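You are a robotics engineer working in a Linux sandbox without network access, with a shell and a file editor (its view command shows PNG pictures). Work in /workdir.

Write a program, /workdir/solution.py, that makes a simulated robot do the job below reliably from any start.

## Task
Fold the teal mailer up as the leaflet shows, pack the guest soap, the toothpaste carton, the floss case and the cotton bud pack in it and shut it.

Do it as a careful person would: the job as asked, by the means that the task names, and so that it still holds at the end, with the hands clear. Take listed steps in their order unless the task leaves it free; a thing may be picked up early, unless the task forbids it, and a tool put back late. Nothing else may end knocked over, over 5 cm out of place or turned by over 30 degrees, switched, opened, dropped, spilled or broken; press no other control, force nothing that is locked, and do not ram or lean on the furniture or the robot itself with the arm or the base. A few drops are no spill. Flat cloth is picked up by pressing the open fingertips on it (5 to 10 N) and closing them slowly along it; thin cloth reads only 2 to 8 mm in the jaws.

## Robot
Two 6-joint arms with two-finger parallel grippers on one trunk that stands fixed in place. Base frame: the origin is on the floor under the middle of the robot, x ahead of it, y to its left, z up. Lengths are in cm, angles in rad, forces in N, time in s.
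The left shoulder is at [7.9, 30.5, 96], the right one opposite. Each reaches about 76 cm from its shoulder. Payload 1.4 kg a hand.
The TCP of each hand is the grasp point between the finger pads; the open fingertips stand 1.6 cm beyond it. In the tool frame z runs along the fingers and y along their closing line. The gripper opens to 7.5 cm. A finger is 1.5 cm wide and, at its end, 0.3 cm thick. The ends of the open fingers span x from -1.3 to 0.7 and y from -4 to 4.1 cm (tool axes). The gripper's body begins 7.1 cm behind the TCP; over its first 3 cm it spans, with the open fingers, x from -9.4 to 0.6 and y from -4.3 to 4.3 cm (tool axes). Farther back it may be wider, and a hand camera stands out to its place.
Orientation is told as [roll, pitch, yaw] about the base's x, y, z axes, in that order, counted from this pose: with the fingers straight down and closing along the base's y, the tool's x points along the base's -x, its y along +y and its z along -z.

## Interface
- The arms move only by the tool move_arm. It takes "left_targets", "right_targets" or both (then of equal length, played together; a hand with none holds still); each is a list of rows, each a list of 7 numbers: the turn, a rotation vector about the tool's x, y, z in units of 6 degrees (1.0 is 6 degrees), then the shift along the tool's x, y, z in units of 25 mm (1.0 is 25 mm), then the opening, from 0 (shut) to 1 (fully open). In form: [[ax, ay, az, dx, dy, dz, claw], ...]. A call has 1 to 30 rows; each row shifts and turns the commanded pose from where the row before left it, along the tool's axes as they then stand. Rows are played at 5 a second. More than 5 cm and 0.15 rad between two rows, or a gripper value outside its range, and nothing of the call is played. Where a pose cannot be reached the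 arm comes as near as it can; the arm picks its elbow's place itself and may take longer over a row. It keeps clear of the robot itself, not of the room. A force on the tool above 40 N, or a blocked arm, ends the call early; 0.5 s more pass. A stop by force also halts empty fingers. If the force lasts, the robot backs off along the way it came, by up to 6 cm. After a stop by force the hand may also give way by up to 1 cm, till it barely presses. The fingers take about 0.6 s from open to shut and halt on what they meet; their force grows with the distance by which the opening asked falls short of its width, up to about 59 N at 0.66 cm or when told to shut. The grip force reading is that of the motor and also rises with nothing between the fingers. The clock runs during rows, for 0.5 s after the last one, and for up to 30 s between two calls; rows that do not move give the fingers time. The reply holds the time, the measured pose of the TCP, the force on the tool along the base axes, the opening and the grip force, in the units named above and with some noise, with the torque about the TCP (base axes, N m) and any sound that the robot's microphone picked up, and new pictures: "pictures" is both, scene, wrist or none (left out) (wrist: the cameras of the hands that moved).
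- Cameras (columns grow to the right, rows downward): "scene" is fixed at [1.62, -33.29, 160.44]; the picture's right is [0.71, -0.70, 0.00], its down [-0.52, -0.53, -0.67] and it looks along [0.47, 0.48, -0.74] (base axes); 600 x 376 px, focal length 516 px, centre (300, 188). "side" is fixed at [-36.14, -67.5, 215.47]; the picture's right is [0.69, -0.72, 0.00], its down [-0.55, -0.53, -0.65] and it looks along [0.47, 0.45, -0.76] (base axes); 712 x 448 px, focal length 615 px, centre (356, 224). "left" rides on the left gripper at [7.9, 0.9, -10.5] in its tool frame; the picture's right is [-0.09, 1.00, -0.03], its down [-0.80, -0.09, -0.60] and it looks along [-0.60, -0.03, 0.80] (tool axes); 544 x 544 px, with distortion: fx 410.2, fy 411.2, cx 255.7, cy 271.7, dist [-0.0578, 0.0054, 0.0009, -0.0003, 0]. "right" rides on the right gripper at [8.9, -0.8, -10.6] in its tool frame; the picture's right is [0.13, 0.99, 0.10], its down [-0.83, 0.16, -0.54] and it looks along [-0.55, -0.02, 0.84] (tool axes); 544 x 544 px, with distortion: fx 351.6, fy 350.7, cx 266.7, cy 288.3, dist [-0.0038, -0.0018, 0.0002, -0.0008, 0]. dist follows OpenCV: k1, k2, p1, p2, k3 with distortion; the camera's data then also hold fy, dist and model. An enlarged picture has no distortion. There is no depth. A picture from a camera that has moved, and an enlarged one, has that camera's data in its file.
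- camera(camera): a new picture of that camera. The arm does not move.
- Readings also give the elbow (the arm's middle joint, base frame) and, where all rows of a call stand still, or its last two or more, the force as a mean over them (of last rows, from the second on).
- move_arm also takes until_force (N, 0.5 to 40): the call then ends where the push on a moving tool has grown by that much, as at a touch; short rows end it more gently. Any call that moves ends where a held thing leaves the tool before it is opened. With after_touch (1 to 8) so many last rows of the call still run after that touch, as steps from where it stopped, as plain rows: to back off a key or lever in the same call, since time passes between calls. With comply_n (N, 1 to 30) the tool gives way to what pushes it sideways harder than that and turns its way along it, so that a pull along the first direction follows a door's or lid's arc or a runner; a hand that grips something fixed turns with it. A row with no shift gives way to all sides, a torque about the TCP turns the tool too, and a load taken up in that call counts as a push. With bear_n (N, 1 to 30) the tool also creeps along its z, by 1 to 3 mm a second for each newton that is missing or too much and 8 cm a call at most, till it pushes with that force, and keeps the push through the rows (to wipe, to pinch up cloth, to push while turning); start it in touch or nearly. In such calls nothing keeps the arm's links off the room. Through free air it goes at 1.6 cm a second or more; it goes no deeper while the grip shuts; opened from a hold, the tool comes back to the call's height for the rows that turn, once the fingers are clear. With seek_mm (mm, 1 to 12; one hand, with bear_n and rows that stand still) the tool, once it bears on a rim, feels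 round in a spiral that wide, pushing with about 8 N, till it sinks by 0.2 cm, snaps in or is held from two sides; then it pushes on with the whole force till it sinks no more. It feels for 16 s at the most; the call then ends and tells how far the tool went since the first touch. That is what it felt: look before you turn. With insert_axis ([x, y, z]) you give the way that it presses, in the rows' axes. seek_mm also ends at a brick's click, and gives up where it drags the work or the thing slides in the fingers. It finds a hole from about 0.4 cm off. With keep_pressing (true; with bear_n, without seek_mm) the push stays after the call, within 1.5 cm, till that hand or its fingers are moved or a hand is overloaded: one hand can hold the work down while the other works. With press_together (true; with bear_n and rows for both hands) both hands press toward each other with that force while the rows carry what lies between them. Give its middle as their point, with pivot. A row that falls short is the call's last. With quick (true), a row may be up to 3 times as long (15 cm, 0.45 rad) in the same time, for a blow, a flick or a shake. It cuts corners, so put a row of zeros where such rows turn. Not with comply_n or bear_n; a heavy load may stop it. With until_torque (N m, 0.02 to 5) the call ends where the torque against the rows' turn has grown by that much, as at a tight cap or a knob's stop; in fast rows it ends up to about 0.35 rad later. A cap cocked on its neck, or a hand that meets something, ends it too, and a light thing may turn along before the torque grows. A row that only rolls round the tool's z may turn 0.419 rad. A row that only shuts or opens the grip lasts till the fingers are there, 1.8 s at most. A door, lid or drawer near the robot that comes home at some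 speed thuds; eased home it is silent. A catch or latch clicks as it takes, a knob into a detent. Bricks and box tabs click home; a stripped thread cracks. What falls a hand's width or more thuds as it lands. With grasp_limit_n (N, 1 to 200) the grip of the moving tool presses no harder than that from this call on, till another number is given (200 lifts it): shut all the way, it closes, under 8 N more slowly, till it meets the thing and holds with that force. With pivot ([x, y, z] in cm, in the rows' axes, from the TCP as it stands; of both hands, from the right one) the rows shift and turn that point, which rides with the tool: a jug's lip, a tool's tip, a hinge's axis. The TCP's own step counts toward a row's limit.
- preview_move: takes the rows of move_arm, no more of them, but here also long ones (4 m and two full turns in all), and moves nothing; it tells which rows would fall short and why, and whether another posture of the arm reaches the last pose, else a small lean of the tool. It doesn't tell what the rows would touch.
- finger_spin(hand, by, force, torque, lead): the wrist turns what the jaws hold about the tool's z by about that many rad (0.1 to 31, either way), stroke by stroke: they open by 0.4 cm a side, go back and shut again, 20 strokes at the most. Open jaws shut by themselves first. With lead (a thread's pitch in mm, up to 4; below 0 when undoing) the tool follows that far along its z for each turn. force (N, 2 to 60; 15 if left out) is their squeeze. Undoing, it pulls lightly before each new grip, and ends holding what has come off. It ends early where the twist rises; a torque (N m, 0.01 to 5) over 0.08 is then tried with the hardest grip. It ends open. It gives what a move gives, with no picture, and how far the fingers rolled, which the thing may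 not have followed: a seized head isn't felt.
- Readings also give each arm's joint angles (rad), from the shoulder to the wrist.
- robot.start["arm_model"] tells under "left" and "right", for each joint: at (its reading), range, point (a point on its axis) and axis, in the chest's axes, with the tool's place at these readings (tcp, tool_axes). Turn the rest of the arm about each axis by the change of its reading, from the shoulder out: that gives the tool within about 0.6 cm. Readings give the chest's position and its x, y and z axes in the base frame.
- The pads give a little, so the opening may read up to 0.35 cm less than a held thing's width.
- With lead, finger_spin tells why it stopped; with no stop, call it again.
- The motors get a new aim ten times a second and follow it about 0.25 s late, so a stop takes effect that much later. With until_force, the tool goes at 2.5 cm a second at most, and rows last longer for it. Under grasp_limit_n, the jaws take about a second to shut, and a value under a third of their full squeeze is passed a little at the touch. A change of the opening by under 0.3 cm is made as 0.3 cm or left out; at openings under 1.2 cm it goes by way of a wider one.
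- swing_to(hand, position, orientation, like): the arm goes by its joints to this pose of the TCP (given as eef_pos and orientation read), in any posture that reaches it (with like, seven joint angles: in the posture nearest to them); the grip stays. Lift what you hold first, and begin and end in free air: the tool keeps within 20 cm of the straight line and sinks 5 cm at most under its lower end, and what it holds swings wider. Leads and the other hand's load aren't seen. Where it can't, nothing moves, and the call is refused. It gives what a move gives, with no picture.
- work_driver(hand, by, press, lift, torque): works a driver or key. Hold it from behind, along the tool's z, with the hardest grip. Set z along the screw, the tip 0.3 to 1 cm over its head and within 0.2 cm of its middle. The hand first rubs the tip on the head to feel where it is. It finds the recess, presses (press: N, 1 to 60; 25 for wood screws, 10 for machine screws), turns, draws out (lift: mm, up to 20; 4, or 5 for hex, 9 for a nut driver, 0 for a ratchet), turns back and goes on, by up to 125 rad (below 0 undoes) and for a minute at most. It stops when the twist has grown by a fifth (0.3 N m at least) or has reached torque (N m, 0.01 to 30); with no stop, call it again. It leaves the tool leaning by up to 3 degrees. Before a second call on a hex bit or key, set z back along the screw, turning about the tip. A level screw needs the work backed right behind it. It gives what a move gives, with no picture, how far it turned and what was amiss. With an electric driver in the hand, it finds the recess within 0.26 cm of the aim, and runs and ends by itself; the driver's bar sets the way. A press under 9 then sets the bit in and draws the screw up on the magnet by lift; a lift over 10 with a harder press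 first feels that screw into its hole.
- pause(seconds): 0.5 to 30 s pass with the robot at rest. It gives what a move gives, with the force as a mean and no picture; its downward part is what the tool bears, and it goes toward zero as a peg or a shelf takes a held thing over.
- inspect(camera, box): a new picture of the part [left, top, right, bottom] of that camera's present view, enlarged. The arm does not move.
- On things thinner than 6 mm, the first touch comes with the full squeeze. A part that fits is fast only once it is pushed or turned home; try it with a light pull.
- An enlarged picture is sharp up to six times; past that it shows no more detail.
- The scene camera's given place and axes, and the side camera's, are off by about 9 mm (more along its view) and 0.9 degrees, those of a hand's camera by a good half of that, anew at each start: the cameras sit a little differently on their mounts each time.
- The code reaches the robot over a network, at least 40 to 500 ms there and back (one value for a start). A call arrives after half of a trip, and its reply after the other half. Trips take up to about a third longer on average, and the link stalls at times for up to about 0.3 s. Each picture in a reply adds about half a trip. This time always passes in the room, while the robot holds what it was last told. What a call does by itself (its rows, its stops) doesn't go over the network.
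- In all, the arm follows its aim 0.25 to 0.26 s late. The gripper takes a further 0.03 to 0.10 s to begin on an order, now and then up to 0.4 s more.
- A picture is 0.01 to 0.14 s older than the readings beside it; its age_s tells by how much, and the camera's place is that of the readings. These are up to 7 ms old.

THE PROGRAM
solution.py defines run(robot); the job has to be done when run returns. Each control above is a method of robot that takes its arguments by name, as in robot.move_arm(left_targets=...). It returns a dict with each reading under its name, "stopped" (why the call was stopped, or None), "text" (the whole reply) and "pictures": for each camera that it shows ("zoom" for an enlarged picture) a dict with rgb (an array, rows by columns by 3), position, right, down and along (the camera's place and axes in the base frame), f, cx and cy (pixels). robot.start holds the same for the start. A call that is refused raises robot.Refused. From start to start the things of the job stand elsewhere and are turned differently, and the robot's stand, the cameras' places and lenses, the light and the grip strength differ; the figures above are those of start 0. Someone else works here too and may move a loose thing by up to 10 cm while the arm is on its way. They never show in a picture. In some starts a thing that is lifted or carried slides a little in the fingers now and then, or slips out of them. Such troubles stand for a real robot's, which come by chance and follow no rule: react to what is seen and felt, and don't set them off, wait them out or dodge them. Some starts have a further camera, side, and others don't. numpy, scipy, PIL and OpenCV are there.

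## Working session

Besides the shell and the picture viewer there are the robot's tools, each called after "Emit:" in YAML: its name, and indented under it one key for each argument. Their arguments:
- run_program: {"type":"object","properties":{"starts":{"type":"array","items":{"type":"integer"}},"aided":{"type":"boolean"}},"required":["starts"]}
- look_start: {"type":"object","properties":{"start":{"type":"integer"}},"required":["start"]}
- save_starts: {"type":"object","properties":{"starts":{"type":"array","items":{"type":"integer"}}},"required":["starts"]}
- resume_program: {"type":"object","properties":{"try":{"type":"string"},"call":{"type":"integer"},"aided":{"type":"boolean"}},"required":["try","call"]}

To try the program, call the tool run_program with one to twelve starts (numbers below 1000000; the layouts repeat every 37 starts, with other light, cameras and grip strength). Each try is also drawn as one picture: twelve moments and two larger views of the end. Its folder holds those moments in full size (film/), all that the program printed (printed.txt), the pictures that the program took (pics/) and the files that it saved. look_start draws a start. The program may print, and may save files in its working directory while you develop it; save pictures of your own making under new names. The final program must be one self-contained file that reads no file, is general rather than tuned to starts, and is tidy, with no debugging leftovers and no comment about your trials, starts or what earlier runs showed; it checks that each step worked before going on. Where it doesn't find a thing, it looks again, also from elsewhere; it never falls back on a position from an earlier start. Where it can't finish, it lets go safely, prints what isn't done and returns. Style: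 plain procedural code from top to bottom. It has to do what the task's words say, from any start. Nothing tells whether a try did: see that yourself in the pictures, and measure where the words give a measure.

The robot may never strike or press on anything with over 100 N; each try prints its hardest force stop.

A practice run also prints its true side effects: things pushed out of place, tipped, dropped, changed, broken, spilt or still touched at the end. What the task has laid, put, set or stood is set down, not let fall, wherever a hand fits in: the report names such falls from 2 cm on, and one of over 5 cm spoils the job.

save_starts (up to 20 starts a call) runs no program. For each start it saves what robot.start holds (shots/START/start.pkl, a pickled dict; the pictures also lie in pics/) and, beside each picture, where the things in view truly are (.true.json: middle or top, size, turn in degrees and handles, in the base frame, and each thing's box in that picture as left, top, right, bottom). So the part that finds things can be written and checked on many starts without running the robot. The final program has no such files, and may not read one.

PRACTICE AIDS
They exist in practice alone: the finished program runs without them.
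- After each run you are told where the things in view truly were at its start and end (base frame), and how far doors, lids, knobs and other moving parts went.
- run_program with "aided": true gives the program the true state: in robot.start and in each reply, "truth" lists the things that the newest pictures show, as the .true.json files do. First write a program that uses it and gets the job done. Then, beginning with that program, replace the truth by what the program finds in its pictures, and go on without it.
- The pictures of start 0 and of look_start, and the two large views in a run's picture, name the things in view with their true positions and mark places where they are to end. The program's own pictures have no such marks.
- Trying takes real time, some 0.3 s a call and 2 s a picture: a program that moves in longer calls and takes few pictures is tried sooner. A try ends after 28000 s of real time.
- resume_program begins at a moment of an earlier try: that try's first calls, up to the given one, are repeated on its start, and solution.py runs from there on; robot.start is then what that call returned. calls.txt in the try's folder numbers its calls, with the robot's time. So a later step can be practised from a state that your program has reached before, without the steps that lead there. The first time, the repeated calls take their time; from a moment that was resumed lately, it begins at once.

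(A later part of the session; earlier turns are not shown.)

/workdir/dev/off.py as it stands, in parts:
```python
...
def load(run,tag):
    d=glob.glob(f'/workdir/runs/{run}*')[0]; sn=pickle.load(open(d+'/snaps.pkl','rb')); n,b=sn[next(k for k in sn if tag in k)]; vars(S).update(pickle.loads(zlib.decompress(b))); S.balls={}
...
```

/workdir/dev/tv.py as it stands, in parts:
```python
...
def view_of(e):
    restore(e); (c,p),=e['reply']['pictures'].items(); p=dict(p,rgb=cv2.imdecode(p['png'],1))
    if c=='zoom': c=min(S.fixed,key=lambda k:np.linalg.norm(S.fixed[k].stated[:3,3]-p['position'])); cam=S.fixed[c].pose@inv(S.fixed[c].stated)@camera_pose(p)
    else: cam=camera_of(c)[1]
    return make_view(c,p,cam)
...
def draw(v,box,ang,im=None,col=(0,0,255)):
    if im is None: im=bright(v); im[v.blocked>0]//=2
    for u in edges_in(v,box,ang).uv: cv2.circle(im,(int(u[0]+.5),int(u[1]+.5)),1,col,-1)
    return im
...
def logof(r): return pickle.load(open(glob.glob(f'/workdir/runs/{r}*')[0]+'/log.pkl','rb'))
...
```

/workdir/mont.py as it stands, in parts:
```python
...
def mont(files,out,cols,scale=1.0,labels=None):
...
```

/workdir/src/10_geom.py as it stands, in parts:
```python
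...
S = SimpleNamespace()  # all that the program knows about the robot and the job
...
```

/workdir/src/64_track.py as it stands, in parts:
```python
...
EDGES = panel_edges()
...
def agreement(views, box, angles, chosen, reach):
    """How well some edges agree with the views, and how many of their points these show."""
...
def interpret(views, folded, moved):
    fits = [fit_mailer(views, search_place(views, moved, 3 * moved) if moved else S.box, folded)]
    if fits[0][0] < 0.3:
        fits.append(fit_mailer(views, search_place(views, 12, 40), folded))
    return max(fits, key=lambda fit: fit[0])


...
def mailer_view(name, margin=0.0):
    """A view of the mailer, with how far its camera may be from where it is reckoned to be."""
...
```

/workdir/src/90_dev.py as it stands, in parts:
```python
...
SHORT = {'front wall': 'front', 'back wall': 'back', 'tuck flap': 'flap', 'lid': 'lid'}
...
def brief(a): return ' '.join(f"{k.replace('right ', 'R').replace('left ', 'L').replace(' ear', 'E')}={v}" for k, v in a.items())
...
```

```bash
cd /workdir && cat > dev/ang.py <<'E'
"""ang.py RUN from to [names...]: true angles over calls"""
exec(open('/workdir/dev/off.py').read())
L=pickle.load(open(sorted(glob.glob(f'/workdir/runs/{sys.argv[1]}*'))[-1]+'/log.pkl','rb'))
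for e in L:
    if int(sys.argv[2])<=e['n']<=int(sys.argv[3]):
        a={SHORT[x['name'][12:]]:round(x['now']) for x in e['reply'].get('truth') or [] if 'now' in x}
        if sys.argv[4:]: a={k:v for k,v in a.items() if any(w in k for w in sys.argv[4:])}
        if a: print(e['n'],e['by'][-30:],brief(a))
E
python dev/ang.py 087_start78 340 450; cat dev/tv.py; cat dev/trace.py
```

```text
340 ook>look>mailer_view>take_view back=85 front=88 Louter=0 LbackE=-17 LfrontE=-14 Lrim=0 lid=-20 Lwing=0 Linner=0 RbackE=-17
341 fold_up>turn_box>park>travel back=85 front=88 Louter=0 LbackE=-17 LfrontE=-14 Lrim=0 lid=-20 Lwing=0 Linner=0 RbackE=-17
342 fold_up>turn_box>park>unpin>go back=85 Louter=0 LbackE=-17 front=88 LfrontE=-14 Lrim=0 lid=-20 Lwing=0 Linner=0 RbackE=-17
343 urn_box>park>unpin>withdraw>go back=85 LbackE=-17 Louter=0 Lwing=0 lid=-20 front=88 LfrontE=-14 Lrim=0 Linner=0 flap=67
344 fold_up>turn_box>park>travel flap=67 LfrontE=-14 lid=-20
345 fold_up>turn_box>park>travel LfrontE=-14
346 ook>look>mailer_view>take_view LfrontE=-14
347 ook>look>mailer_view>take_view LfrontE=-14
348 fold_up>turn_box>reach>travel flap=67 lid=-20 Lwing=0 Rwing=0 back=81 front=88 LbackE=-17 RbackE=-17 LfrontE=-14 RfrontE=-14
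349 fold_up>turn_box>reach>go flap=67 lid=-20 Lwing=0 Rwing=0 back=81 LbackE=-17 RbackE=-17 front=88 Louter=0 Router=0
350 fold_up>turn_box>set_grip flap=66 lid=-21 Lwing=0 Rwing=0 back=80 LbackE=-17 RbackE=-17 front=88 Louter=0 Router=0
351 fold_up>turn_box>go flap=67 lid=-20 Lwing=0 Rwing=0 back=80 LbackE=-17 RbackE=-17 front=88 Louter=0 Router=0
352 fold_up>turn_box>let_go>go flap=67 lid=-20 Lwing=0 Rwing=0 back=80 LbackE=-17 RbackE=-17 front=88 Louter=0 Router=0
353 ld_up>turn_box>let_go>set_grip flap=67 lid=-20 Lwing=0 Rwing=0 back=80 LbackE=-17 RbackE=-17 front=88 Louter=0 Router=0
354 up>turn_box>let_go>withdraw>go flap=67 lid=-20 Rwing=0 Lwing=0 back=80 front=88 RbackE=-17 LbackE=-17 RfrontE=-14 LfrontE=-14
355 ox>look>look>stand_over>travel flap=67 lid=-20 front=88 Rwing=0 RfrontE=-14 Lwing=0 back=80 LfrontE=-14 Router=0 RbackE=-17
356 ok>mailer_view>take_view>shoot flap=67 lid=-20 front=88 Rwing=0 RfrontE=-14 Lwing=0 back=80 LfrontE=-14 Router=0 RbackE=-17
357 ook>look>mailer_view>take_view flap=67 lid=-20 front=88 Rwing=0 RfrontE=-14 Lwing=0 back=80 LfrontE=-14 Router=0 RbackE=-17
358 ook>look>mailer_view>take_view flap=67 lid=-20 front=88 Rwing=0 RfrontE=-14 Lwing=0 back=80 LfrontE=-14 Router=0 RbackE=-17
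359 fold_up>turn_box>park>travel Linner=0
360 ook>look>mailer_view>take_view Linner=0
361 ook>look>mailer_view>take_view Linner=0
362 fold_up>turn_box>reach>travel Rwing=0 flap=67 RbackE=-17 Rinner=0 Rrim=0 RfrontE=-14 lid=-20 Router=0 back=80 front=88
363 fold_up>turn_box>reach>travel flap=67 lid=-20 Rwing=0 Lwing=0 back=80 RbackE=-17 front=88 LbackE=-17 RfrontE=-14 Router=0
364 fold_up>turn_box>reach>go flap=67 lid=-20 Rwing=0 Lwing=0 back=80 RbackE=-17 LbackE=-17 front=88 Router=0 Louter=0
365 fold_up>turn_box>set_grip flap=67 lid=-20 Lwing=0 Rwing=0 back=80 LbackE=-17 RbackE=-17 front=88 Louter=0 Router=0
366 fold_up>turn_box>go flap=65 lid=-20 Lwing=0 Rwing=0 back=81 LbackE=-17 RbackE=-17 front=88 Louter=0 Router=0
367 fold_up>turn_box>let_go>go flap=65 lid=-20 Lwing=0 Rwing=0 back=81 LbackE=-17 RbackE=-17 front=88 Louter=0 Router=0
368 ld_up>turn_box>let_go>set_grip flap=65 lid=-20 Lwing=0 Rwing=0 back=81 LbackE=-17 RbackE=-17 front=88 Louter=0 Router=0
369 up>turn_box>let_go>withdraw>go flap=65 lid=-20 Rwing=0 Lwing=0 back=81 RbackE=-17 front=88 LbackE=-17 RfrontE=-14 LfrontE=-14
370 ox>look>look>stand_over>travel flap=65 lid=-20 Rwing=0 front=88 RfrontE=-14 back=81 Lwing=0 RbackE=-17 Router=0 LfrontE=-14
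371 ok>mailer_view>take_view>shoot flap=65 lid=-20 Rwing=0 front=88 RfrontE=-14 back=81 Lwing=0 RbackE=-17 Router=0 LfrontE=-14
372 ook>look>mailer_view>take_view flap=65 lid=-20 Rwing=0 front=88 RfrontE=-14 back=81 Lwing=0 RbackE=-17 Router=0 LfrontE=-14
373 ook>look>mailer_view>take_view flap=65 lid=-20 Rwing=0 front=88 RfrontE=-14 back=81 Lwing=0 RbackE=-17 Router=0 LfrontE=-14
375 ar>hold_floor>pin>reach>travel LfrontE=-14 front=88 Louter=0 LbackE=-17 back=81 Lrim=0 Lwing=0 lid=-20 Linner=0 flap=65
376 ld_ear>hold_floor>pin>reach>go front=88 Louter=0 back=81 LfrontE=-14 LbackE=-17 Lrim=0 lid=-20 Lwing=0 Linner=0 Router=0
377 _up>fold_ear>hold_floor>pin>go front=88 Louter=0 back=81 LfrontE=-14 LbackE=-17 Lrim=0 lid=-20 Linner=0 Lwing=0 Router=0
378 ook>look>mailer_view>take_view front=88 Louter=0 back=81 LfrontE=-14 LbackE=-17 Lrim=0 lid=-20 Linner=0 Lwing=0 Router=0
379 ook>look>mailer_view>take_view front=88 Louter=0 back=81 LfrontE=-14 LbackE=-17 Lrim=0 lid=-20 Linner=0 Lwing=0 Router=0
380 fold_up>fold_ear>reach>travel RbackE=-17 front=88 Louter=0 back=81 Rwing=0 LfrontE=-14 LbackE=-17 Rrim=0 Rinner=0 Lrim=0
381 fold_up>fold_ear>reach>go RbackE=-17 front=88 Louter=0 back=81 Rwing=0 LfrontE=-14 LbackE=-17 Rrim=0 Router=0 Rinner=0
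382 fold_up>fold_ear>go RbackE=146 Router=0 front=88 Louter=0 back=75 LfrontE=-14 LbackE=-17 Rrim=0 RfrontE=-14 Lrim=0
383 fold_up>fold_ear>go RbackE=172 back=72 front=88 Louter=0 Router=0 LfrontE=-14 LbackE=-17 lid=-20 Rwing=0 Lrim=0
384 fold_up>fold_ear>go Router=0 RbackE=92 Rrim=0 front=88 Louter=0 Rinner=0 RfrontE=-14 back=73 LfrontE=-14 LbackE=-17
385 fold_up>fold_ear>withdraw>go Rrim=0 Router=0 front=88 Louter=0 Rinner=0 RbackE=92 RfrontE=-14 back=73 LfrontE=-14 LbackE=-17
386 ok>mailer_view>take_view>shoot Rrim=0 Router=0 front=88 Louter=0 Rinner=0 RbackE=92 RfrontE=-14 back=73 LfrontE=-14 LbackE=-17
387 ook>look>mailer_view>take_view Rrim=0 Router=0 front=88 Louter=0 Rinner=0 RbackE=92 RfrontE=-14 back=73 LfrontE=-14 LbackE=-17
388 fold_up>fold_ear>reach>travel RfrontE=-14 front=88 Louter=0 back=73 LfrontE=-14 LbackE=-17 Lrim=0 Router=0 Rrim=0 Rinner=0
389 fold_up>fold_ear>reach>go RfrontE=-14 front=88 Louter=0 back=73 LfrontE=-14 LbackE=-17 Router=0 Lrim=0 Rrim=0 Rinner=0
390 fold_up>fold_ear>go RfrontE=119 Router=0 RbackE=92 Rrim=0 front=92 Louter=0 back=73 LfrontE=-14 LbackE=-17 Rinner=0
391 fold_up>fold_ear>go RfrontE=172 front=75 Louter=0 Router=0 back=73 RbackE=92 LfrontE=-14 LbackE=-17 Lrim=0 Rrim=0
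392 fold_up>fold_ear>go RfrontE=93 Router=0 Rrim=0 Louter=0 Rinner=0 front=75 RbackE=92 back=73 LfrontE=-14 LbackE=-17
393 fold_up>fold_ear>withdraw>go RfrontE=93 Rrim=0 Louter=0 front=75 Router=0 back=73 Rinner=0 LfrontE=-14 LbackE=-17 RbackE=92
394 ok>mailer_view>take_view>shoot RfrontE=93 Rrim=0 Louter=0 front=75 Router=0 back=73 Rinner=0 LfrontE=-14 LbackE=-17 RbackE=92
395 ook>look>mailer_view>take_view RfrontE=93 Rrim=0 Louter=0 front=75 Router=0 back=73 Rinner=0 LfrontE=-14 LbackE=-17 RbackE=92
396 ld_ear>hold_floor>pin>unpin>go RfrontE=93 Louter=0 Rrim=0 front=75 Router=0 Rinner=0 back=73 LfrontE=-14 LbackE=-17 RbackE=92
397 ld_floor>pin>unpin>withdraw>go RfrontE=93 Rrim=0 LfrontE=-14 Router=0 front=75 Rinner=0 Louter=0 RbackE=92 Lrim=0 LbackE=-17
398 ear>hold_floor>pin>park>travel RfrontE=93 Rrim=0 Router=0 Rinner=0 RbackE=92 front=75 Rwing=0 back=73 lid=-20 flap=65
399 ar>hold_floor>pin>reach>travel RfrontE=93 RbackE=92 front=75 Router=0 Rrim=0 back=73 Rinner=0 Rwing=0 lid=-20 LfrontE=-14
400 ld_ear>hold_floor>pin>reach>go RfrontE=92 RbackE=92 Router=0 front=75 back=73 Rrim=0 Rinner=0 Rwing=0 lid=-20 Louter=0
401 _up>fold_ear>hold_floor>pin>go RfrontE=89 RbackE=92 Router=0 front=76 back=73 Rrim=0 Rinner=0 lid=-20 Rwing=0 Louter=0
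402 ook>look>mailer_view>take_view RfrontE=89 RbackE=92 Router=0 front=76 back=73 Rrim=0 Rinner=0 lid=-20 Rwing=0 Louter=0
403 ook>look>mailer_view>take_view RfrontE=89 RbackE=92 Router=0 front=76 back=73 Rrim=0 Rinner=0 lid=-20 Rwing=0 Louter=0
404 fold_up>fold_ear>reach>travel LbackE=-17 RfrontE=89 RbackE=92 Router=0 front=76 Lwing=0 back=73 Lrim=0 Linner=0 Rrim=0
405 fold_up>fold_ear>reach>go LbackE=-17 RfrontE=89 RbackE=92 Router=0 front=76 Lwing=0 back=73 Louter=0 Lrim=0 Rrim=0
406 fold_up>fold_ear>go LbackE=151 RfrontE=89 RbackE=92 back=74 Router=0 Louter=0 front=76 Rrim=0 Lrim=0 Lwing=0
407 fold_up>fold_ear>go LbackE=172 RfrontE=89 back=65 RbackE=92 Router=0 front=76 Louter=0 Rrim=0 lid=-20 Lwing=0
408 fold_up>fold_ear>go LbackE=93 Louter=0 RfrontE=89 Lrim=0 RbackE=92 Router=0 front=76 Linner=0 LfrontE=-14 back=65
409 fold_up>fold_ear>withdraw>go RfrontE=89 RbackE=92 Lrim=0 Louter=0 LbackE=93 Router=0 front=76 Linner=0 LfrontE=-14 back=65
410 ook>look>mailer_view>take_view RfrontE=89 RbackE=92 Lrim=0 Louter=0 LbackE=93 Router=0 front=76 Linner=0 LfrontE=-14 back=65
411 ok>mailer_view>take_view>shoot RfrontE=89 RbackE=92 Lrim=0 Louter=0 LbackE=93 Router=0 front=76 Linner=0 LfrontE=-14 back=65
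412 fold_up>fold_ear>reach>travel LfrontE=-14 RfrontE=89 RbackE=92 Router=0 front=76 back=65 Rrim=0 Louter=0 Lrim=0 Linner=0
413 fold_up>fold_ear>reach>go LfrontE=-14 RfrontE=89 RbackE=92 Router=0 front=76 back=65 Louter=0 Rrim=0 Lrim=0 Linner=0
414 fold_up>fold_ear>go LfrontE=124 RfrontE=88 Louter=0 LbackE=93 RbackE=92 front=92 Router=0 Lrim=0 back=65 Rrim=0
415 fold_up>fold_ear>go LfrontE=171 RfrontE=88 front=83 RbackE=92 Router=0 Louter=0 back=65 LbackE=93 Rrim=0 Lrim=0
416 fold_up>fold_ear>go LfrontE=91 Louter=0 RfrontE=88 Lrim=0 RbackE=92 LbackE=93 Router=0 front=82 Linner=0 back=65
417 fold_up>fold_ear>withdraw>go RfrontE=88 LfrontE=91 RbackE=92 Lrim=0 Louter=0 Router=0 front=82 Linner=0 back=65 LbackE=93
418 ook>look>mailer_view>take_view RfrontE=88 LfrontE=91 RbackE=92 Lrim=0 Louter=0 Router=0 front=82 Linner=0 back=65 LbackE=93
419 ok>mailer_view>take_view>shoot RfrontE=88 LfrontE=91 RbackE=92 Lrim=0 Louter=0 Router=0 front=82 Linner=0 back=65 LbackE=93
420 fold_up>fold_ear>reach>travel RfrontE=88 RbackE=92 Router=0 front=82 back=65 LfrontE=91 Rrim=0 Louter=0 Lrim=0 Linner=0
421 fold_up>fold_ear>reach>go RfrontE=88 RbackE=92 Router=0 LfrontE=91 front=82 back=65 Louter=0 Rrim=0 Lrim=0 Linner=0
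422 fold_up>fold_ear>go LfrontE=122 RfrontE=88 Louter=0 LbackE=93 RbackE=92 Router=0 front=82 Lrim=0 back=65 Rrim=0
423 fold_up>fold_ear>go LfrontE=172 RfrontE=88 front=82 RbackE=92 Router=0 Louter=0 back=65 LbackE=93 Rrim=0 Lrim=0
424 fold_up>fold_ear>go LfrontE=96 Louter=0 RfrontE=88 Lrim=0 RbackE=92 LbackE=93 Router=0 front=82 Linner=0 back=65
425 fold_up>fold_ear>withdraw>go RfrontE=88 LfrontE=96 RbackE=92 Lrim=0 Louter=0 Router=0 front=82 Linner=0 back=65 LbackE=93
426 ook>look>mailer_view>take_view RfrontE=88 LfrontE=96 RbackE=92 Lrim=0 Louter=0 Router=0 front=82 Linner=0 back=65 LbackE=93
427 ok>mailer_view>take_view>shoot RfrontE=88 LfrontE=96 RbackE=92 Lrim=0 Louter=0 Router=0 front=82 Linner=0 back=65 LbackE=93
428 fold_up>fold_ear>reach>travel RfrontE=88 RbackE=92 Router=0 front=82 LfrontE=96 back=65 Rrim=0 Louter=0 Lrim=0 Linner=0
429 fold_up>fold_ear>reach>go RfrontE=88 RbackE=92 Router=0 LfrontE=96 front=82 back=65 Louter=0 Rrim=0 Lrim=0 Linner=0
430 fold_up>fold_ear>go LfrontE=123 RfrontE=88 Louter=0 LbackE=93 RbackE=92 Router=0 front=82 Lrim=0 back=65 Rrim=0
431 fold_up>fold_ear>go LfrontE=172 RfrontE=88 front=82 RbackE=92 Router=0 Louter=0 back=65 LbackE=93 Rrim=0 Lrim=0
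432 fold_up>fold_ear>go LfrontE=99 Louter=0 RfrontE=88 Lrim=0 RbackE=92 LbackE=93 Router=0 front=82 Linner=0 back=65
433 fold_up>fold_ear>withdraw>go RfrontE=88 LfrontE=99 RbackE=92 Lrim=0 Louter=0 Router=0 front=82 Linner=0 LbackE=93 back=65
434 ook>look>mailer_view>take_view RfrontE=88 LfrontE=99 RbackE=92 Lrim=0 Louter=0 Router=0 front=82 Linner=0 LbackE=93 back=65
435 ok>mailer_view>take_view>shoot RfrontE=88 LfrontE=99 RbackE=92 Lrim=0 Louter=0 Router=0 front=82 Linner=0 LbackE=93 back=65
436 fold_up>fold_ear>reach>travel RfrontE=88 RbackE=92 Router=0 front=82 back=65 LfrontE=99 Rrim=0 Louter=0 Lrim=0 Linner=0
437 fold_up>fold_ear>reach>go RfrontE=88 RbackE=92 Router=0 LfrontE=99 front=82 back=65 Louter=0 Rrim=0 Lrim=0 Linner=0
438 fold_up>fold_ear>go LfrontE=123 RfrontE=88 Louter=0 LbackE=93 RbackE=92 Router=0 front=82 Lrim=0 back=65 Rrim=0
439 fold_up>fold_ear>go LfrontE=172 RfrontE=88 front=81 RbackE=92 Router=0 Louter=0 back=66 LbackE=93 Rrim=0 Lrim=0
440 fold_up>fold_ear>go LfrontE=101 Louter=0 RfrontE=88 Lrim=0 RbackE=92 LbackE=93 Router=0 front=81 Linner=0 back=66
441 fold_up>fold_ear>withdraw>go RfrontE=88 LfrontE=101 RbackE=92 Lrim=0 Louter=0 Router=0 front=81 Linner=0 back=66 LbackE=93
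442 ook>look>mailer_view>take_view RfrontE=88 LfrontE=101 RbackE=92 Lrim=0 Louter=0 Router=0 front=81 Linner=0 back=66 LbackE=93
443 ok>mailer_view>take_view>shoot RfrontE=88 LfrontE=101 RbackE=92 Lrim=0 Louter=0 Router=0 front=81 Linner=0 back=66 LbackE=93
444 stand_back>let_go>go RfrontE=88 LfrontE=101 RbackE=92 Lrim=0 Louter=0 Router=0 front=81 Linner=0 LbackE=93 back=66
445 stand_back>let_go>set_grip RfrontE=88 LfrontE=101 RbackE=92 Lrim=0 Louter=0 Router=0 front=81 Linner=0 LbackE=93 back=66
446 stand_back>let_go>withdraw>go RfrontE=88 RbackE=92 Router=0 front=81 back=66 Rrim=0 Lrim=0 LfrontE=101 Linner=0 Louter=0
447 stand_back>park>travel RfrontE=88 RbackE=92 Router=0 front=81 back=66 Rrim=0 Rinner=0 LfrontE=101 lid=-20 Rwing=0
448 stand_back>park>unpin>go RfrontE=88 RbackE=92 Router=0 front=81 back=66 Rrim=0 Rinner=0 LfrontE=101 Rwing=0 lid=-20
449 nd_back>park>unpin>withdraw>go RfrontE=88 front=81 RbackE=92 Router=0 Rrim=0 back=66 Rinner=0 Rwing=0 LfrontE=101 lid=-20
450 stand_back>park>travel Linner=0
"""tv.py RUN [n ...]: replay looks; without n, statistics of all looks"""
exec(open('/workdir/dev/off.py').read()); import time
sys.path.insert(0,'/workdir'); from mont import mont
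def restore(e):
    vars(S).update(pickle.loads(zlib.decompress(e['state']))); vars(S).setdefault('table_tones',{}); S.reply=e['last']; S.balls={}
def view_of(e):
    restore(e); (c,p),=e['reply']['pictures'].items(); p=dict(p,rgb=cv2.imdecode(p['png'],1))
    if c=='zoom': c=min(S.fixed,key=lambda k:np.linalg.norm(S.fixed[k].stated[:3,3]-p['position'])); cam=S.fixed[c].pose@inv(S.fixed[c].stated)@camera_pose(p)
    else: cam=camera_of(c)[1]
    return make_view(c,p,cam)
def bright(v):
    im=v.lens['rgb'].astype(np.float32); return np.clip(im*min(2.2,215/np.percentile(im,98)),0,255).astype(np.uint8)[...,::-1].copy()
def draw(v,box,ang,im=None,col=(0,0,255)):
    if im is None: im=bright(v); im[v.blocked>0]//=2
    for u in edges_in(v,box,ang).uv: cv2.circle(im,(int(u[0]+.5),int(u[1]+.5)),1,col,-1)
    return im
def replay(L,e):
    global take_view
    k=e['look']; views=[]
    for x in L:
        if k['first']<=x['n']<=e['n'] and 'state' in x:
            v=view_of(x); take_view=lambda *a: v; views.append(mailer_view(v.name))
    DEV.truth=k['truth']; return views,interpret(views,k['folded'] or {},k['options'].get('moved',0)),true_angles()
def logof(r): return pickle.load(open(glob.glob(f'/workdir/runs/{r}*')[0]+'/log.pkl','rb'))
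if __name__=='__main__':
    ims=[];lab=[]
    for a in sys.argv[1:]:
        run_,*ns=a.split(':'); L=logof(run_)
        for e in L:
            if 'look' not in e or ns and str(e['n']) not in ns: continue
            views,(q,box,ang),true=replay(L,e); m=DEV.truth.get('teal mailer')
            bad={k:f'{ang[k]:.0f}/{v:.0f}' for k,v in true.items() if abs(v-ang[k])>7 and 'inner' not in k and 'rim' not in k}
            err=m and np.r_[(box[:3,3]-m['centre']-S.gauge)[:2],wrap(yaw_of(box)-m['yaw'])]
            if ns or bad or q<0.35 or m and np.abs(err*(1,1,.3)).max()>0.55: print(run_,e['n'],''.join(v.name[:2] for v in views),f'q{q:.2f}',err,brief(bad))
            if ns: ims+=[draw(v,box,ang) for v in views]; lab+=[f"{run_} {e['n']}"]*len(views)
    if ims: mont(ims,'/workdir/m.png',3,0.8,lab)
exec(open('/workdir/dev/off.py').read())
d=sorted(glob.glob(f'/workdir/runs/{sys.argv[1]}*'))[-1]; L=pickle.load(open(d+'/log.pkl','rb'))
h=sys.argv[2]; a,b=int(sys.argv[3]),int(sys.argv[4])
sts=[e for e in L if 'state' in e]
for e in L:
    if not a<=e['n']<=b or e['name'] not in('move_arm','pause'): continue
    st=pickle.loads(zlib.decompress(([x for x in sts if x['n']>=e['n']] or sts[-1:])[0]['state'])); arm=st['arm'][h]; r=e['last']; B=st['box']
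    q=solve_chain(arm,read_pose(r,h),np.array(r[h+'_joint angles'])[JOINTS])[0]
    T,A=true_pose(arm,q),true_pose(arm,e['aim'][h]); t=apply(T,TIP)
    print(e['n'],e['by'].split('>',1)[-1][-30:],'tip',apply(inv(B),t)+[0,0,HALF],'lag',B[:3,:3].T@(t-apply(A,TIP)),'F',(B[:3,:3].T@r[h+'_ft_force']).round(),'w',r[h+'_gripper_width'])
```

```bash
cd /workdir && cat > /tmp/a.py <<'E'
exec(open('/workdir/dev/tv.py').read().split("if __name")[0])
L=logof('087_start78')
e=[x for x in L if x['n']==419][0]
k=e['look']; views=[]
for x in L:
    if k['first']<=x['n']<=e['n'] and 'state' in x:
        v=view_of(x); take_view=lambda *a: v; views.append(mailer_view(v.name))
print(k['folded'], brief({a:round(b) for a,b in S.angles.items()}))
name='left front ear'
for fr in (76,82,90):
  for v in views:
    print(fr,v.name,[(a,round(agreement([v],S.box,S.angles|{name:a,'front':fr},EDGES.moves[name],6)[0],1)) for a in (-14,0,10,30,60,80,85,90,95,100)])
q,box,ang=interpret(views,{name:-14},0)
print(q,brief({a:round(b) for a,b in ang.items()}))
ims=[draw(v,box,ang) for v in views]+[draw(v,S.box,S.angles) for v in views]
mont(ims,'/workdir/m.png',2,1.0,['']*4)
E
python /tmp/a.py
```

```text
{'left front ear': 95} floor=0 front=76 back=65 lid=-20 flap=66 RfrontE=93 RbackE=91 Router=-1 Rrim=0 Rinner=1 Rwing=0 LfrontE=95 LbackE=94 Louter=-1 Lrim=0 Linner=0 Lwing=1
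76 scene [(-14, np.float64(-13.4)), (0, np.float64(0.0)), (10, np.float64(0.0)), (30, np.float64(-10.6)), (60, np.float64(-32.5)), (80, np.float64(-32.0)), (85, np.float64(-32.0)), (90, np.float64(-31.5)), (95, np.float64(-31.5)), (100, np.float64(-31.0))]
76 left [(-14, np.float64(-28.7)), (0, np.float64(-19.0)), (10, np.float64(0.0)), (30, np.float64(-8.7)), (60, np.float64(-6.5)), (80, np.float64(7.3)), (85, np.float64(9.3)), (90, np.float64(8.9)), (95, np.float64(6.8)), (100, np.float64(3.6))]
82 scene [(-14, np.float64(-16.0)), (0, np.float64(-6.0)), (10, np.float64(0.0)), (30, np.float64(-5.2)), (60, np.float64(-28.5)), (80, np.float64(-28.5)), (85, np.float64(-28.5)), (90, np.float64(-28.0)), (95, np.float64(-28.0)), (100, np.float64(-28.0))]
82 left [(-14, np.float64(-25.7)), (0, np.float64(-5.3)), (10, np.float64(0.0)), (30, np.float64(-7.8)), (60, np.float64(2.7)), (80, np.float64(9.2)), (85, np.float64(12.0)), (90, np.float64(14.9)), (95, np.float64(17.3)), (100, np.float64(15.7))]
90 scene [(-14, np.float64(-12.4)), (0, np.float64(-7.9)), (10, np.float64(-9.2)), (30, np.float64(0.0)), (60, np.float64(-24.1)), (80, np.float64(-25.5)), (85, np.float64(-25.5)), (90, np.float64(-25.5)), (95, np.float64(-25.5)), (100, np.float64(-25.5))]
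90 left [(-14, np.float64(-22.0)), (0, np.float64(0.0)), (10, np.float64(-2.8)), (30, np.float64(-5.8)), (60, np.float64(-3.8)), (80, np.float64(-1.1)), (85, np.float64(-0.0)), (90, np.float64(1.7)), (95, np.float64(4.6)), (100, np.float64(7.8))]
0.4926230256211678 floor=0 front=83 back=65 lid=-19 flap=66 RfrontE=92 RbackE=91 Router=-1 Rrim=0 Rinner=1 Rwing=0 LfrontE=10 LbackE=93 Louter=0 Lrim=0 Linner=0 Lwing=1
```

View /workdir/m.png

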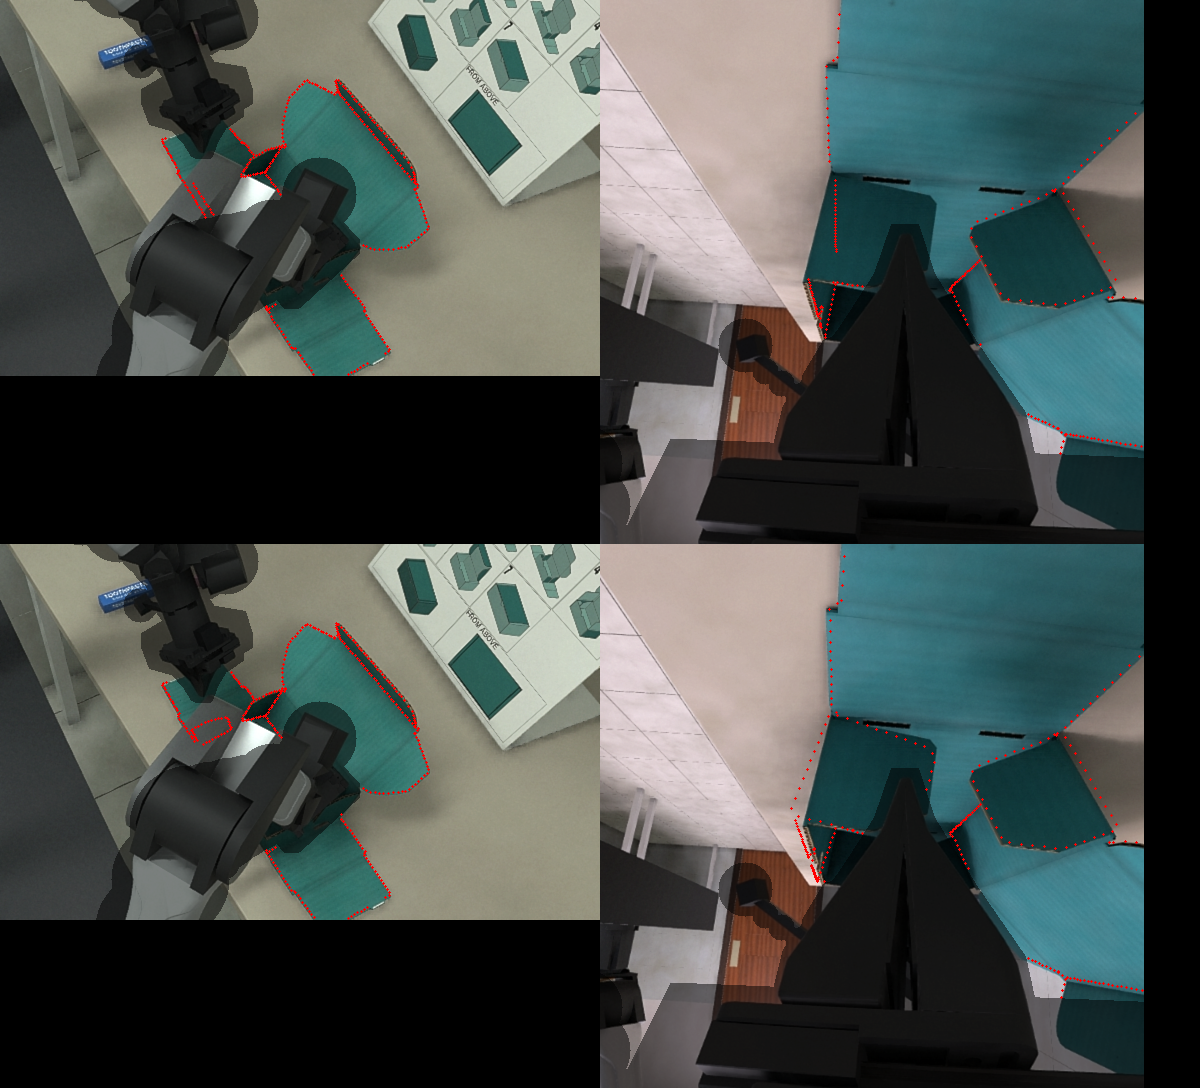

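```bash
cd /workdir && cat src/55_room.py src/20_arm.py
```

```text
# ---------------------------------------------------------------- keeping clear

FINGER_CUTS = [(1.6, -0.7, 0.22), (-1.0, -3.1, 0.65), (-3.5, -5.5, 1.55), (-5.3, -9.4, 2.3)]  # z, back edge, thickness
BODY_BALLS = np.array([(x, y, -8.0, 1.5) for x in (-8.1, -4.4, -0.7) for y in (-3.1, 0, 3.1)] + [(-4.4, 0, z, 3.1) for z in (-11, -14, -17)]
                      + [(x, 0, -12.6, 0.8) for x in (0, 2, 4, 6)] + [(9.0, 0, -11.8, 2.0)])
WRIST_BALLS = np.array([(3.5, 0, 0, 3.2), (7.0, 0, 0, 3.5), (6.5, 0, -2.5, 2.9), (0.5, 1.2, -5.5, 3.6), (0.5, -1.2, -5.5, 3.6)])
ROOMY = (3, 3, 2, 0, 2)  # gaps that a hand in free air keeps


def finger_balls():
    z = np.array([1.45, 0.7, -0.2, -1.2, -2.4, -3.7, -5.2])
    back, thick = (np.interp(-z, [-cut[0] for cut in FINGER_CUTS], [cut[i] for cut in FINGER_CUTS]) for i in (1, 2))
    return np.array([(x, t / 2, h, t / 2) for h, b, t in zip(z, back, thick)
                     for x in np.linspace(b + t / 2, 0.55 - t / 2, 2 + int(-b / 2))])


FINGER_BALLS = finger_balls()


def arm_balls(hand, q, opening, ideal=False):
    """Balls (x, y, z, radius) that fill an arm; those of the fingers come first."""
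    arm = S.arm[hand]
    error = 0 * arm.error if ideal else arm.error
    T, axes, points = chain(arm, q + error[6:12])
    finger = FINGER_BALLS + (0, 3.75 * opening, 0, 0)
    gripper = np.vstack([finger, finger * (1, -1, 1, 1), BODY_BALLS])
    wrist, out = apply(T, (-4.4, 0, -16.6)), axes[4] * arm.side
    down = unit(wrist - points[3] - out * (out @ (wrist - points[3])))
    links = [(*(a + t * (b - a)), 3.8) for a, b in ((points[3], points[2]), (points[2], points[1])) for t in np.linspace(0, 1, 6)]
    balls = np.vstack([np.c_[apply(T, gripper[:, :3]), gripper[:, 3]],
                       np.c_[WRIST_BALLS[:, :3] @ np.array([out, cross(down, out), down]) + wrist, WRIST_BALLS[:, 3]], links])
    balls[:, :3] = apply(mount(arm, error), balls[:, :3])
    return balls


def panel_gaps(balls, poses):
    """For each panel, how far the nearest of some balls is from it."""
    gaps = {}
    for name, T in poses.items():
        p, outline = (balls[:, :3] - T[:3, 3]) @ T[:3, :3], PANELS[name].outline
        beside = np.maximum(0, np.maximum(outline.min(0) - p[:, :2], p[:, :2] - outline.max(0)))
        gaps[name] = (np.sqrt((beside ** 2).sum(1) + p[:, 2] ** 2) - balls[:, 3]).min() - HALF
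    return gaps


def ball_gap(a, b):
    return (np.linalg.norm(a[:, None, :3] - b[None, :, :3], axis=2) - a[:, None, 3] - b[None, :, 3]).min()


def other(hand):
    return HANDS[hand == "left"]


def standing_balls(hand):
    """The balls of an arm where it is, and where it is aimed."""
    if hand not in S.balls:
        S.balls[hand] = np.vstack([arm_balls(hand, q, S.arm[hand].grip) for q in (motor_angles(hand), S.arm[hand].aim_joints)])
    return S.balls[hand]


def body_gap(hand, q, opening):
    """How far the robot takes an arm to be from the plate that the arms stand on, and from the arms' feet."""
    x, y, z, radius = arm_balls(hand, q, opening, ideal=True)[:-6].T
    plate = np.array([x - 16.4, np.abs(y) - 43, z - 85.8])
    foot = np.sqrt((x - 6) ** 2 + (np.abs(y) - 30.5) ** 2 + np.maximum(z - 101, 0) ** 2) - 6.5
    return (np.minimum(np.linalg.norm(np.maximum(plate, 0), axis=0) + np.minimum(plate.max(0), 0), foot) - radius).min()


def gaps(hand, q, opening):
    """How far an arm is from the mailer, the other arm, the things on the table, the leaflet and the robot's body."""
    balls = arm_balls(hand, q, opening)
    near = balls[:-6]
    return np.array([min(panel_gaps(near, panel_poses(S.box, S.angles)).values()),
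                     ball_gap(balls, standing_balls(other(hand))),
                     (near[:, 2] - near[:, 3]).min() - S.table - 2.5,
                     (np.maximum(62 - near[:, 0], near[:, 2] - S.table - 34) - near[:, 3]).min(),
                     body_gap(hand, q, opening)])


def free_way(hand, begin, end, opening, need):
    count = 2 + int(np.abs((end - begin) * (45, 45, 35, 25, 20, 13)).max() / 2.5)
    return all((gaps(hand, begin + (end - begin) * t, opening) >= need).all()
               for t in sorted(np.linspace(0, 1, count + 1)[1:-1], key=lambda t: abs(t - 0.5)))


def is_plain(arm, q):
    """Whether the elbow is bent and the wrist well out from the shoulder, so that the robot keeps to this posture."""
    _, axes, points = chain(arm, q)
    return q[2] > 0.45 and (points[4] - points[0]) @ cross(axes[1], UP) > 16


def travel(hand, goal, grip=None, rest=0):
    """Move a hand to motor angles on a way that is clear of everything."""
    arm, rng = S.arm[hand], np.random.default_rng(0)
    begin, opening = arm.aim_joints, arm.grip if grip is None else grip
    wide = max(opening, arm.grip)
    need = np.minimum((2, 4, 2, 2, 2.5), np.minimum(gaps(hand, begin, wide), gaps(hand, goal, wide)) - 0.3)
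    ways = [[goal]]
    for spread in np.repeat([0.15, 0.3, 0.5], [60, 150, 150]):
        lifted = [np.clip(q + rng.normal((-0.4 * spread, -spread, 0, 0, 0, 0), spread), *(arm.limits + (0.05, -0.05)).T) for q in (begin, goal)]
        ways += [[(lifted[0] + lifted[1]) / 2, goal], lifted + [goal]]
    for way in ways:
        if all(is_plain(arm, q) and (gaps(hand, q, wide) >= need).all() for q in way[:-1]) and all(
                free_way(hand, a, b, wide, need) for a, b in zip([begin] + way, way)):
            track = [q for a, b in zip([begin] + way, way) for q in joint_track(arm, a, b)] + [goal] * rest
            play({hand: [(q, opening) for q in track]})
            return
    raise Failed(f"there is no clear way for the {hand} arm")


def fits(hand, target, opening=1.0, need=(-9, 3.0, -9, -99, 1.2)):
    """Whether an arm reaches a pose and keeps some gaps there."""
    q, room = posture(hand, target)
    return room > 0.04 and (gaps(hand, q, opening) >= need).all()


def reach(hand, target, grip=None, back=5.0):
    """Bring a hand to a pose; it comes the last centimetres along its fingers."""
    before = target @ pose(p=(0, 0, -back))
    if not fits(hand, before, S.arm[hand].grip if grip is None else grip, (-0.5, 0.5, -9, -99, 0)):
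        raise Failed(f"the {hand} hand cannot get to {np.round(target[:3, 3], 1)}")
    travel(hand, posture(hand, before)[0], grip, rest=2 * (back == 0))
    if back:
        go(hand, target, pace=1.5)


def withdraw(hand, back=5.0, grip=None):
    """Draw a hand back along its fingers, as far as the arm allows."""
    arm, T = S.arm[hand], where(hand)
    while back > 0 and solve(arm, T @ pose(p=(0, 0, -back)), arm.aim_joints)[1] < 0:
        back -= 1
    go(hand, T @ pose(p=(0, 0, -max(back, 0))), pace=1.5, grip=grip)


def let_go(hand, opening=0.4, back=6.0):
    go(hand, where(hand))
    set_grip(hand, opening, grasp_limit_n=200)
    withdraw(hand, back)


def park_joints(hand):
    side = S.arm[hand].side
    return posture(hand, tool((13, 50 * side, 93), 75 * side))[0]


def park(*hands):
    """Take the hands out of the way; one that holds the mailer down goes last."""
    for hand in sorted(hands, key=is_pinning):
        if is_pinning(hand):
            unpin()
        if np.abs(park_joints(hand) - S.arm[hand].aim_joints).max() > 0.1:
            travel(hand, park_joints(hand))
        if hand in S.adrift:
            renew_aim(hand)


# ---------------------------------------------------------------- arm model

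JOINTS = [0, 1, 3, 4, 5, 6]
TOOL_DOWN = np.diag([-1.0, 1.0, -1.0])
TIP = np.array([-0.08, 0.0, 1.6])  # middle of the shut fingers' end, tool frame
STIFFNESS = np.array([80.0, 80.0, 80.0, 10.0, 10.0, 10.0])  # of the joints, N m a radian
LINK_MASSES = (1.5, 1.0, 0.45, 0.4, 0.7)
# Errors of an arm: its mount (6), its joints' zeros (6), their sag under load (4), its camera's seat (6).
ERROR_MEAN = np.r_[np.zeros(12), np.radians([0.04, 0.04, 0.2, 0.1]), np.zeros(6)]
ERROR_SPREAD = np.r_[1.5, 1.0, 1.0, np.radians([0.5, 0.6, 0.3, 0.7, 0.8, 0.8, 3.5, 2.0, 2.5, 0.04, 0.06, 0.15, 0.2]),
                     0.4, 0.4, 0.8, np.radians([0.4, 0.4, 0.4])]


def new_arm(start, hand):
    model = start["arm_model"][hand]
    chest = pose(orthonormal(np.array(start["chest axes"]).T), start["chest position"])
    arm = SimpleNamespace(
        at=np.array(model["at"])[JOINTS], limits=np.array(model["range"])[JOINTS],
        points=apply(chest, np.array(model["point"])[JOINTS]),
        axes=np.array([unit(chest[:3, :3] @ a) for a in np.array(model["axis"])[JOINTS]]),
        tool=chest @ pose(orthonormal(np.array(model["tool_axes"]).T), model["tcp"]),
        error=ERROR_MEAN.copy(), aim=read_pose(start, hand), grip=min(1.0, start[hand + "_gripper_width"] / 7.5),
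        side=1 if hand == "left" else -1, views=[], tips=None, lens=None, seat=None)
    arm.aim_joints = np.array(start[hand + "_joint angles"])[JOINTS]
    return arm


def read_pose(reply, hand):
    return pose(Rotation.from_euler("xyz", reply[hand + "_orientation"]).as_matrix() @ TOOL_DOWN, reply[hand + "_eef_pos"])


def chain(arm, q):
    """Tool pose, joint axes and joint places at the joint angles q."""
    R, p, axes, points = np.eye(3), np.zeros(3), [], []
    for axis, point, angle in zip(arm.axes, arm.points, q - arm.at):
        axes.append(R @ axis)
        points.append(R @ point + p)
        R = R @ rot(axis * angle)
        p = points[-1] - R @ point
    return pose(R, p) @ arm.tool, np.array(axes), np.array(points)


def gravity_load(arm, q):
    T, axes, points = chain(arm, q)
    centres = [(points[1] + points[2]) / 2, (points[2] + points[3]) / 2, points[4], points[5], apply(T, (-4.4, 0, -9))]
    load = np.zeros(4)
    for j in range(1, 5):
        lever = sum(m * (c - points[j]) for m, c in zip(LINK_MASSES[j - 1:], centres[j - 1:]))
        load[j - 1] = 0.0981 * (axes[j][1] * lever[0] - axes[j][0] * lever[1])
    return load


def mount(arm, error):
    return pose(p=arm.points[0]) @ nudge(error[:6]) @ pose(p=-arm.points[0])


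def joint_slip(error, load):
    return error[6:12] + np.r_[0, error[12:16] * load, 0]


def true_pose(arm, q, error=None, load=None):
    """Where the tool really is when the motors read q."""
    error = arm.error if error is None else error
    load = gravity_load(arm, q) if load is None else load
    return mount(arm, error) @ chain(arm, q + joint_slip(error, load))[0]


def solve_chain(arm, target, q, rounds=40):
    """Joint angles for a tool pose of the ideal arm, and what is left of the distance."""
    weight, miss = np.array([1, 1, 1, 20, 20, 20.0]), 1e9
    for _ in range(rounds):
        T, axes, points = chain(arm, q)
        e = np.concatenate([target[:3, 3] - T[:3, 3], rotvec(target[:3, :3] @ T[:3, :3].T)]) * weight
        before, miss = miss, math.sqrt(e @ e)
        if miss < 2e-3 or abs(before - miss) < 1e-4:
            break
        J = np.vstack([np.cross(axes, T[:3, 3] - points).T, axes.T]) * weight[:, None]
        step = np.linalg.solve(J.T @ J + 0.3 * np.eye(6), J.T @ e)
        q = np.clip(q + step * min(1, 0.4 / (np.abs(step).max() + 1e-9)), arm.limits[:, 0] - 0.15, arm.limits[:, 1] + 0.15)
    return q, miss


def solve(arm, target, q):
    """Motor angles that bring the tool truly to the target, and their room to the joints' ends (below 0: out of reach)."""
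    real, miss = solve_chain(arm, inv(mount(arm, arm.error)) @ target, q + arm.error[6:12])
    q = real - joint_slip(arm.error, gravity_load(arm, real))
    room = min((q - arm.limits[:, 0]).min(), (arm.limits[:, 1] - q).min(), q[2] - 0.42)
    return q, room if miss < 0.02 else min(room, 0) - miss


def bearing_on(hand, target, force, point=TIP):
    """The pose to aim at so that a point of the tool, held up at the target, pushes with a force."""
    arm = S.arm[hand]
    q = solve(arm, target, arm.aim_joints)[0]
    T, axes, points = chain(arm, q)
    return true_pose(arm, q + np.cross(axes, apply(T, point) - points) @ np.asarray(force, float) / 100 / STIFFNESS)


def motor_angles(hand):
    """The joints' readings, sharpened by the steadier reading of the tool's pose."""
    return solve_chain(S.arm[hand], read_pose(S.reply, hand), np.array(S.reply[hand + "_joint angles"])[JOINTS])[0]


def where(hand):
    return true_pose(S.arm[hand], motor_angles(hand))


def aimed(hand):
    return true_pose(S.arm[hand], S.arm[hand].aim_joints)


def width(hand):
    return S.reply[hand + "_gripper_width"]
```

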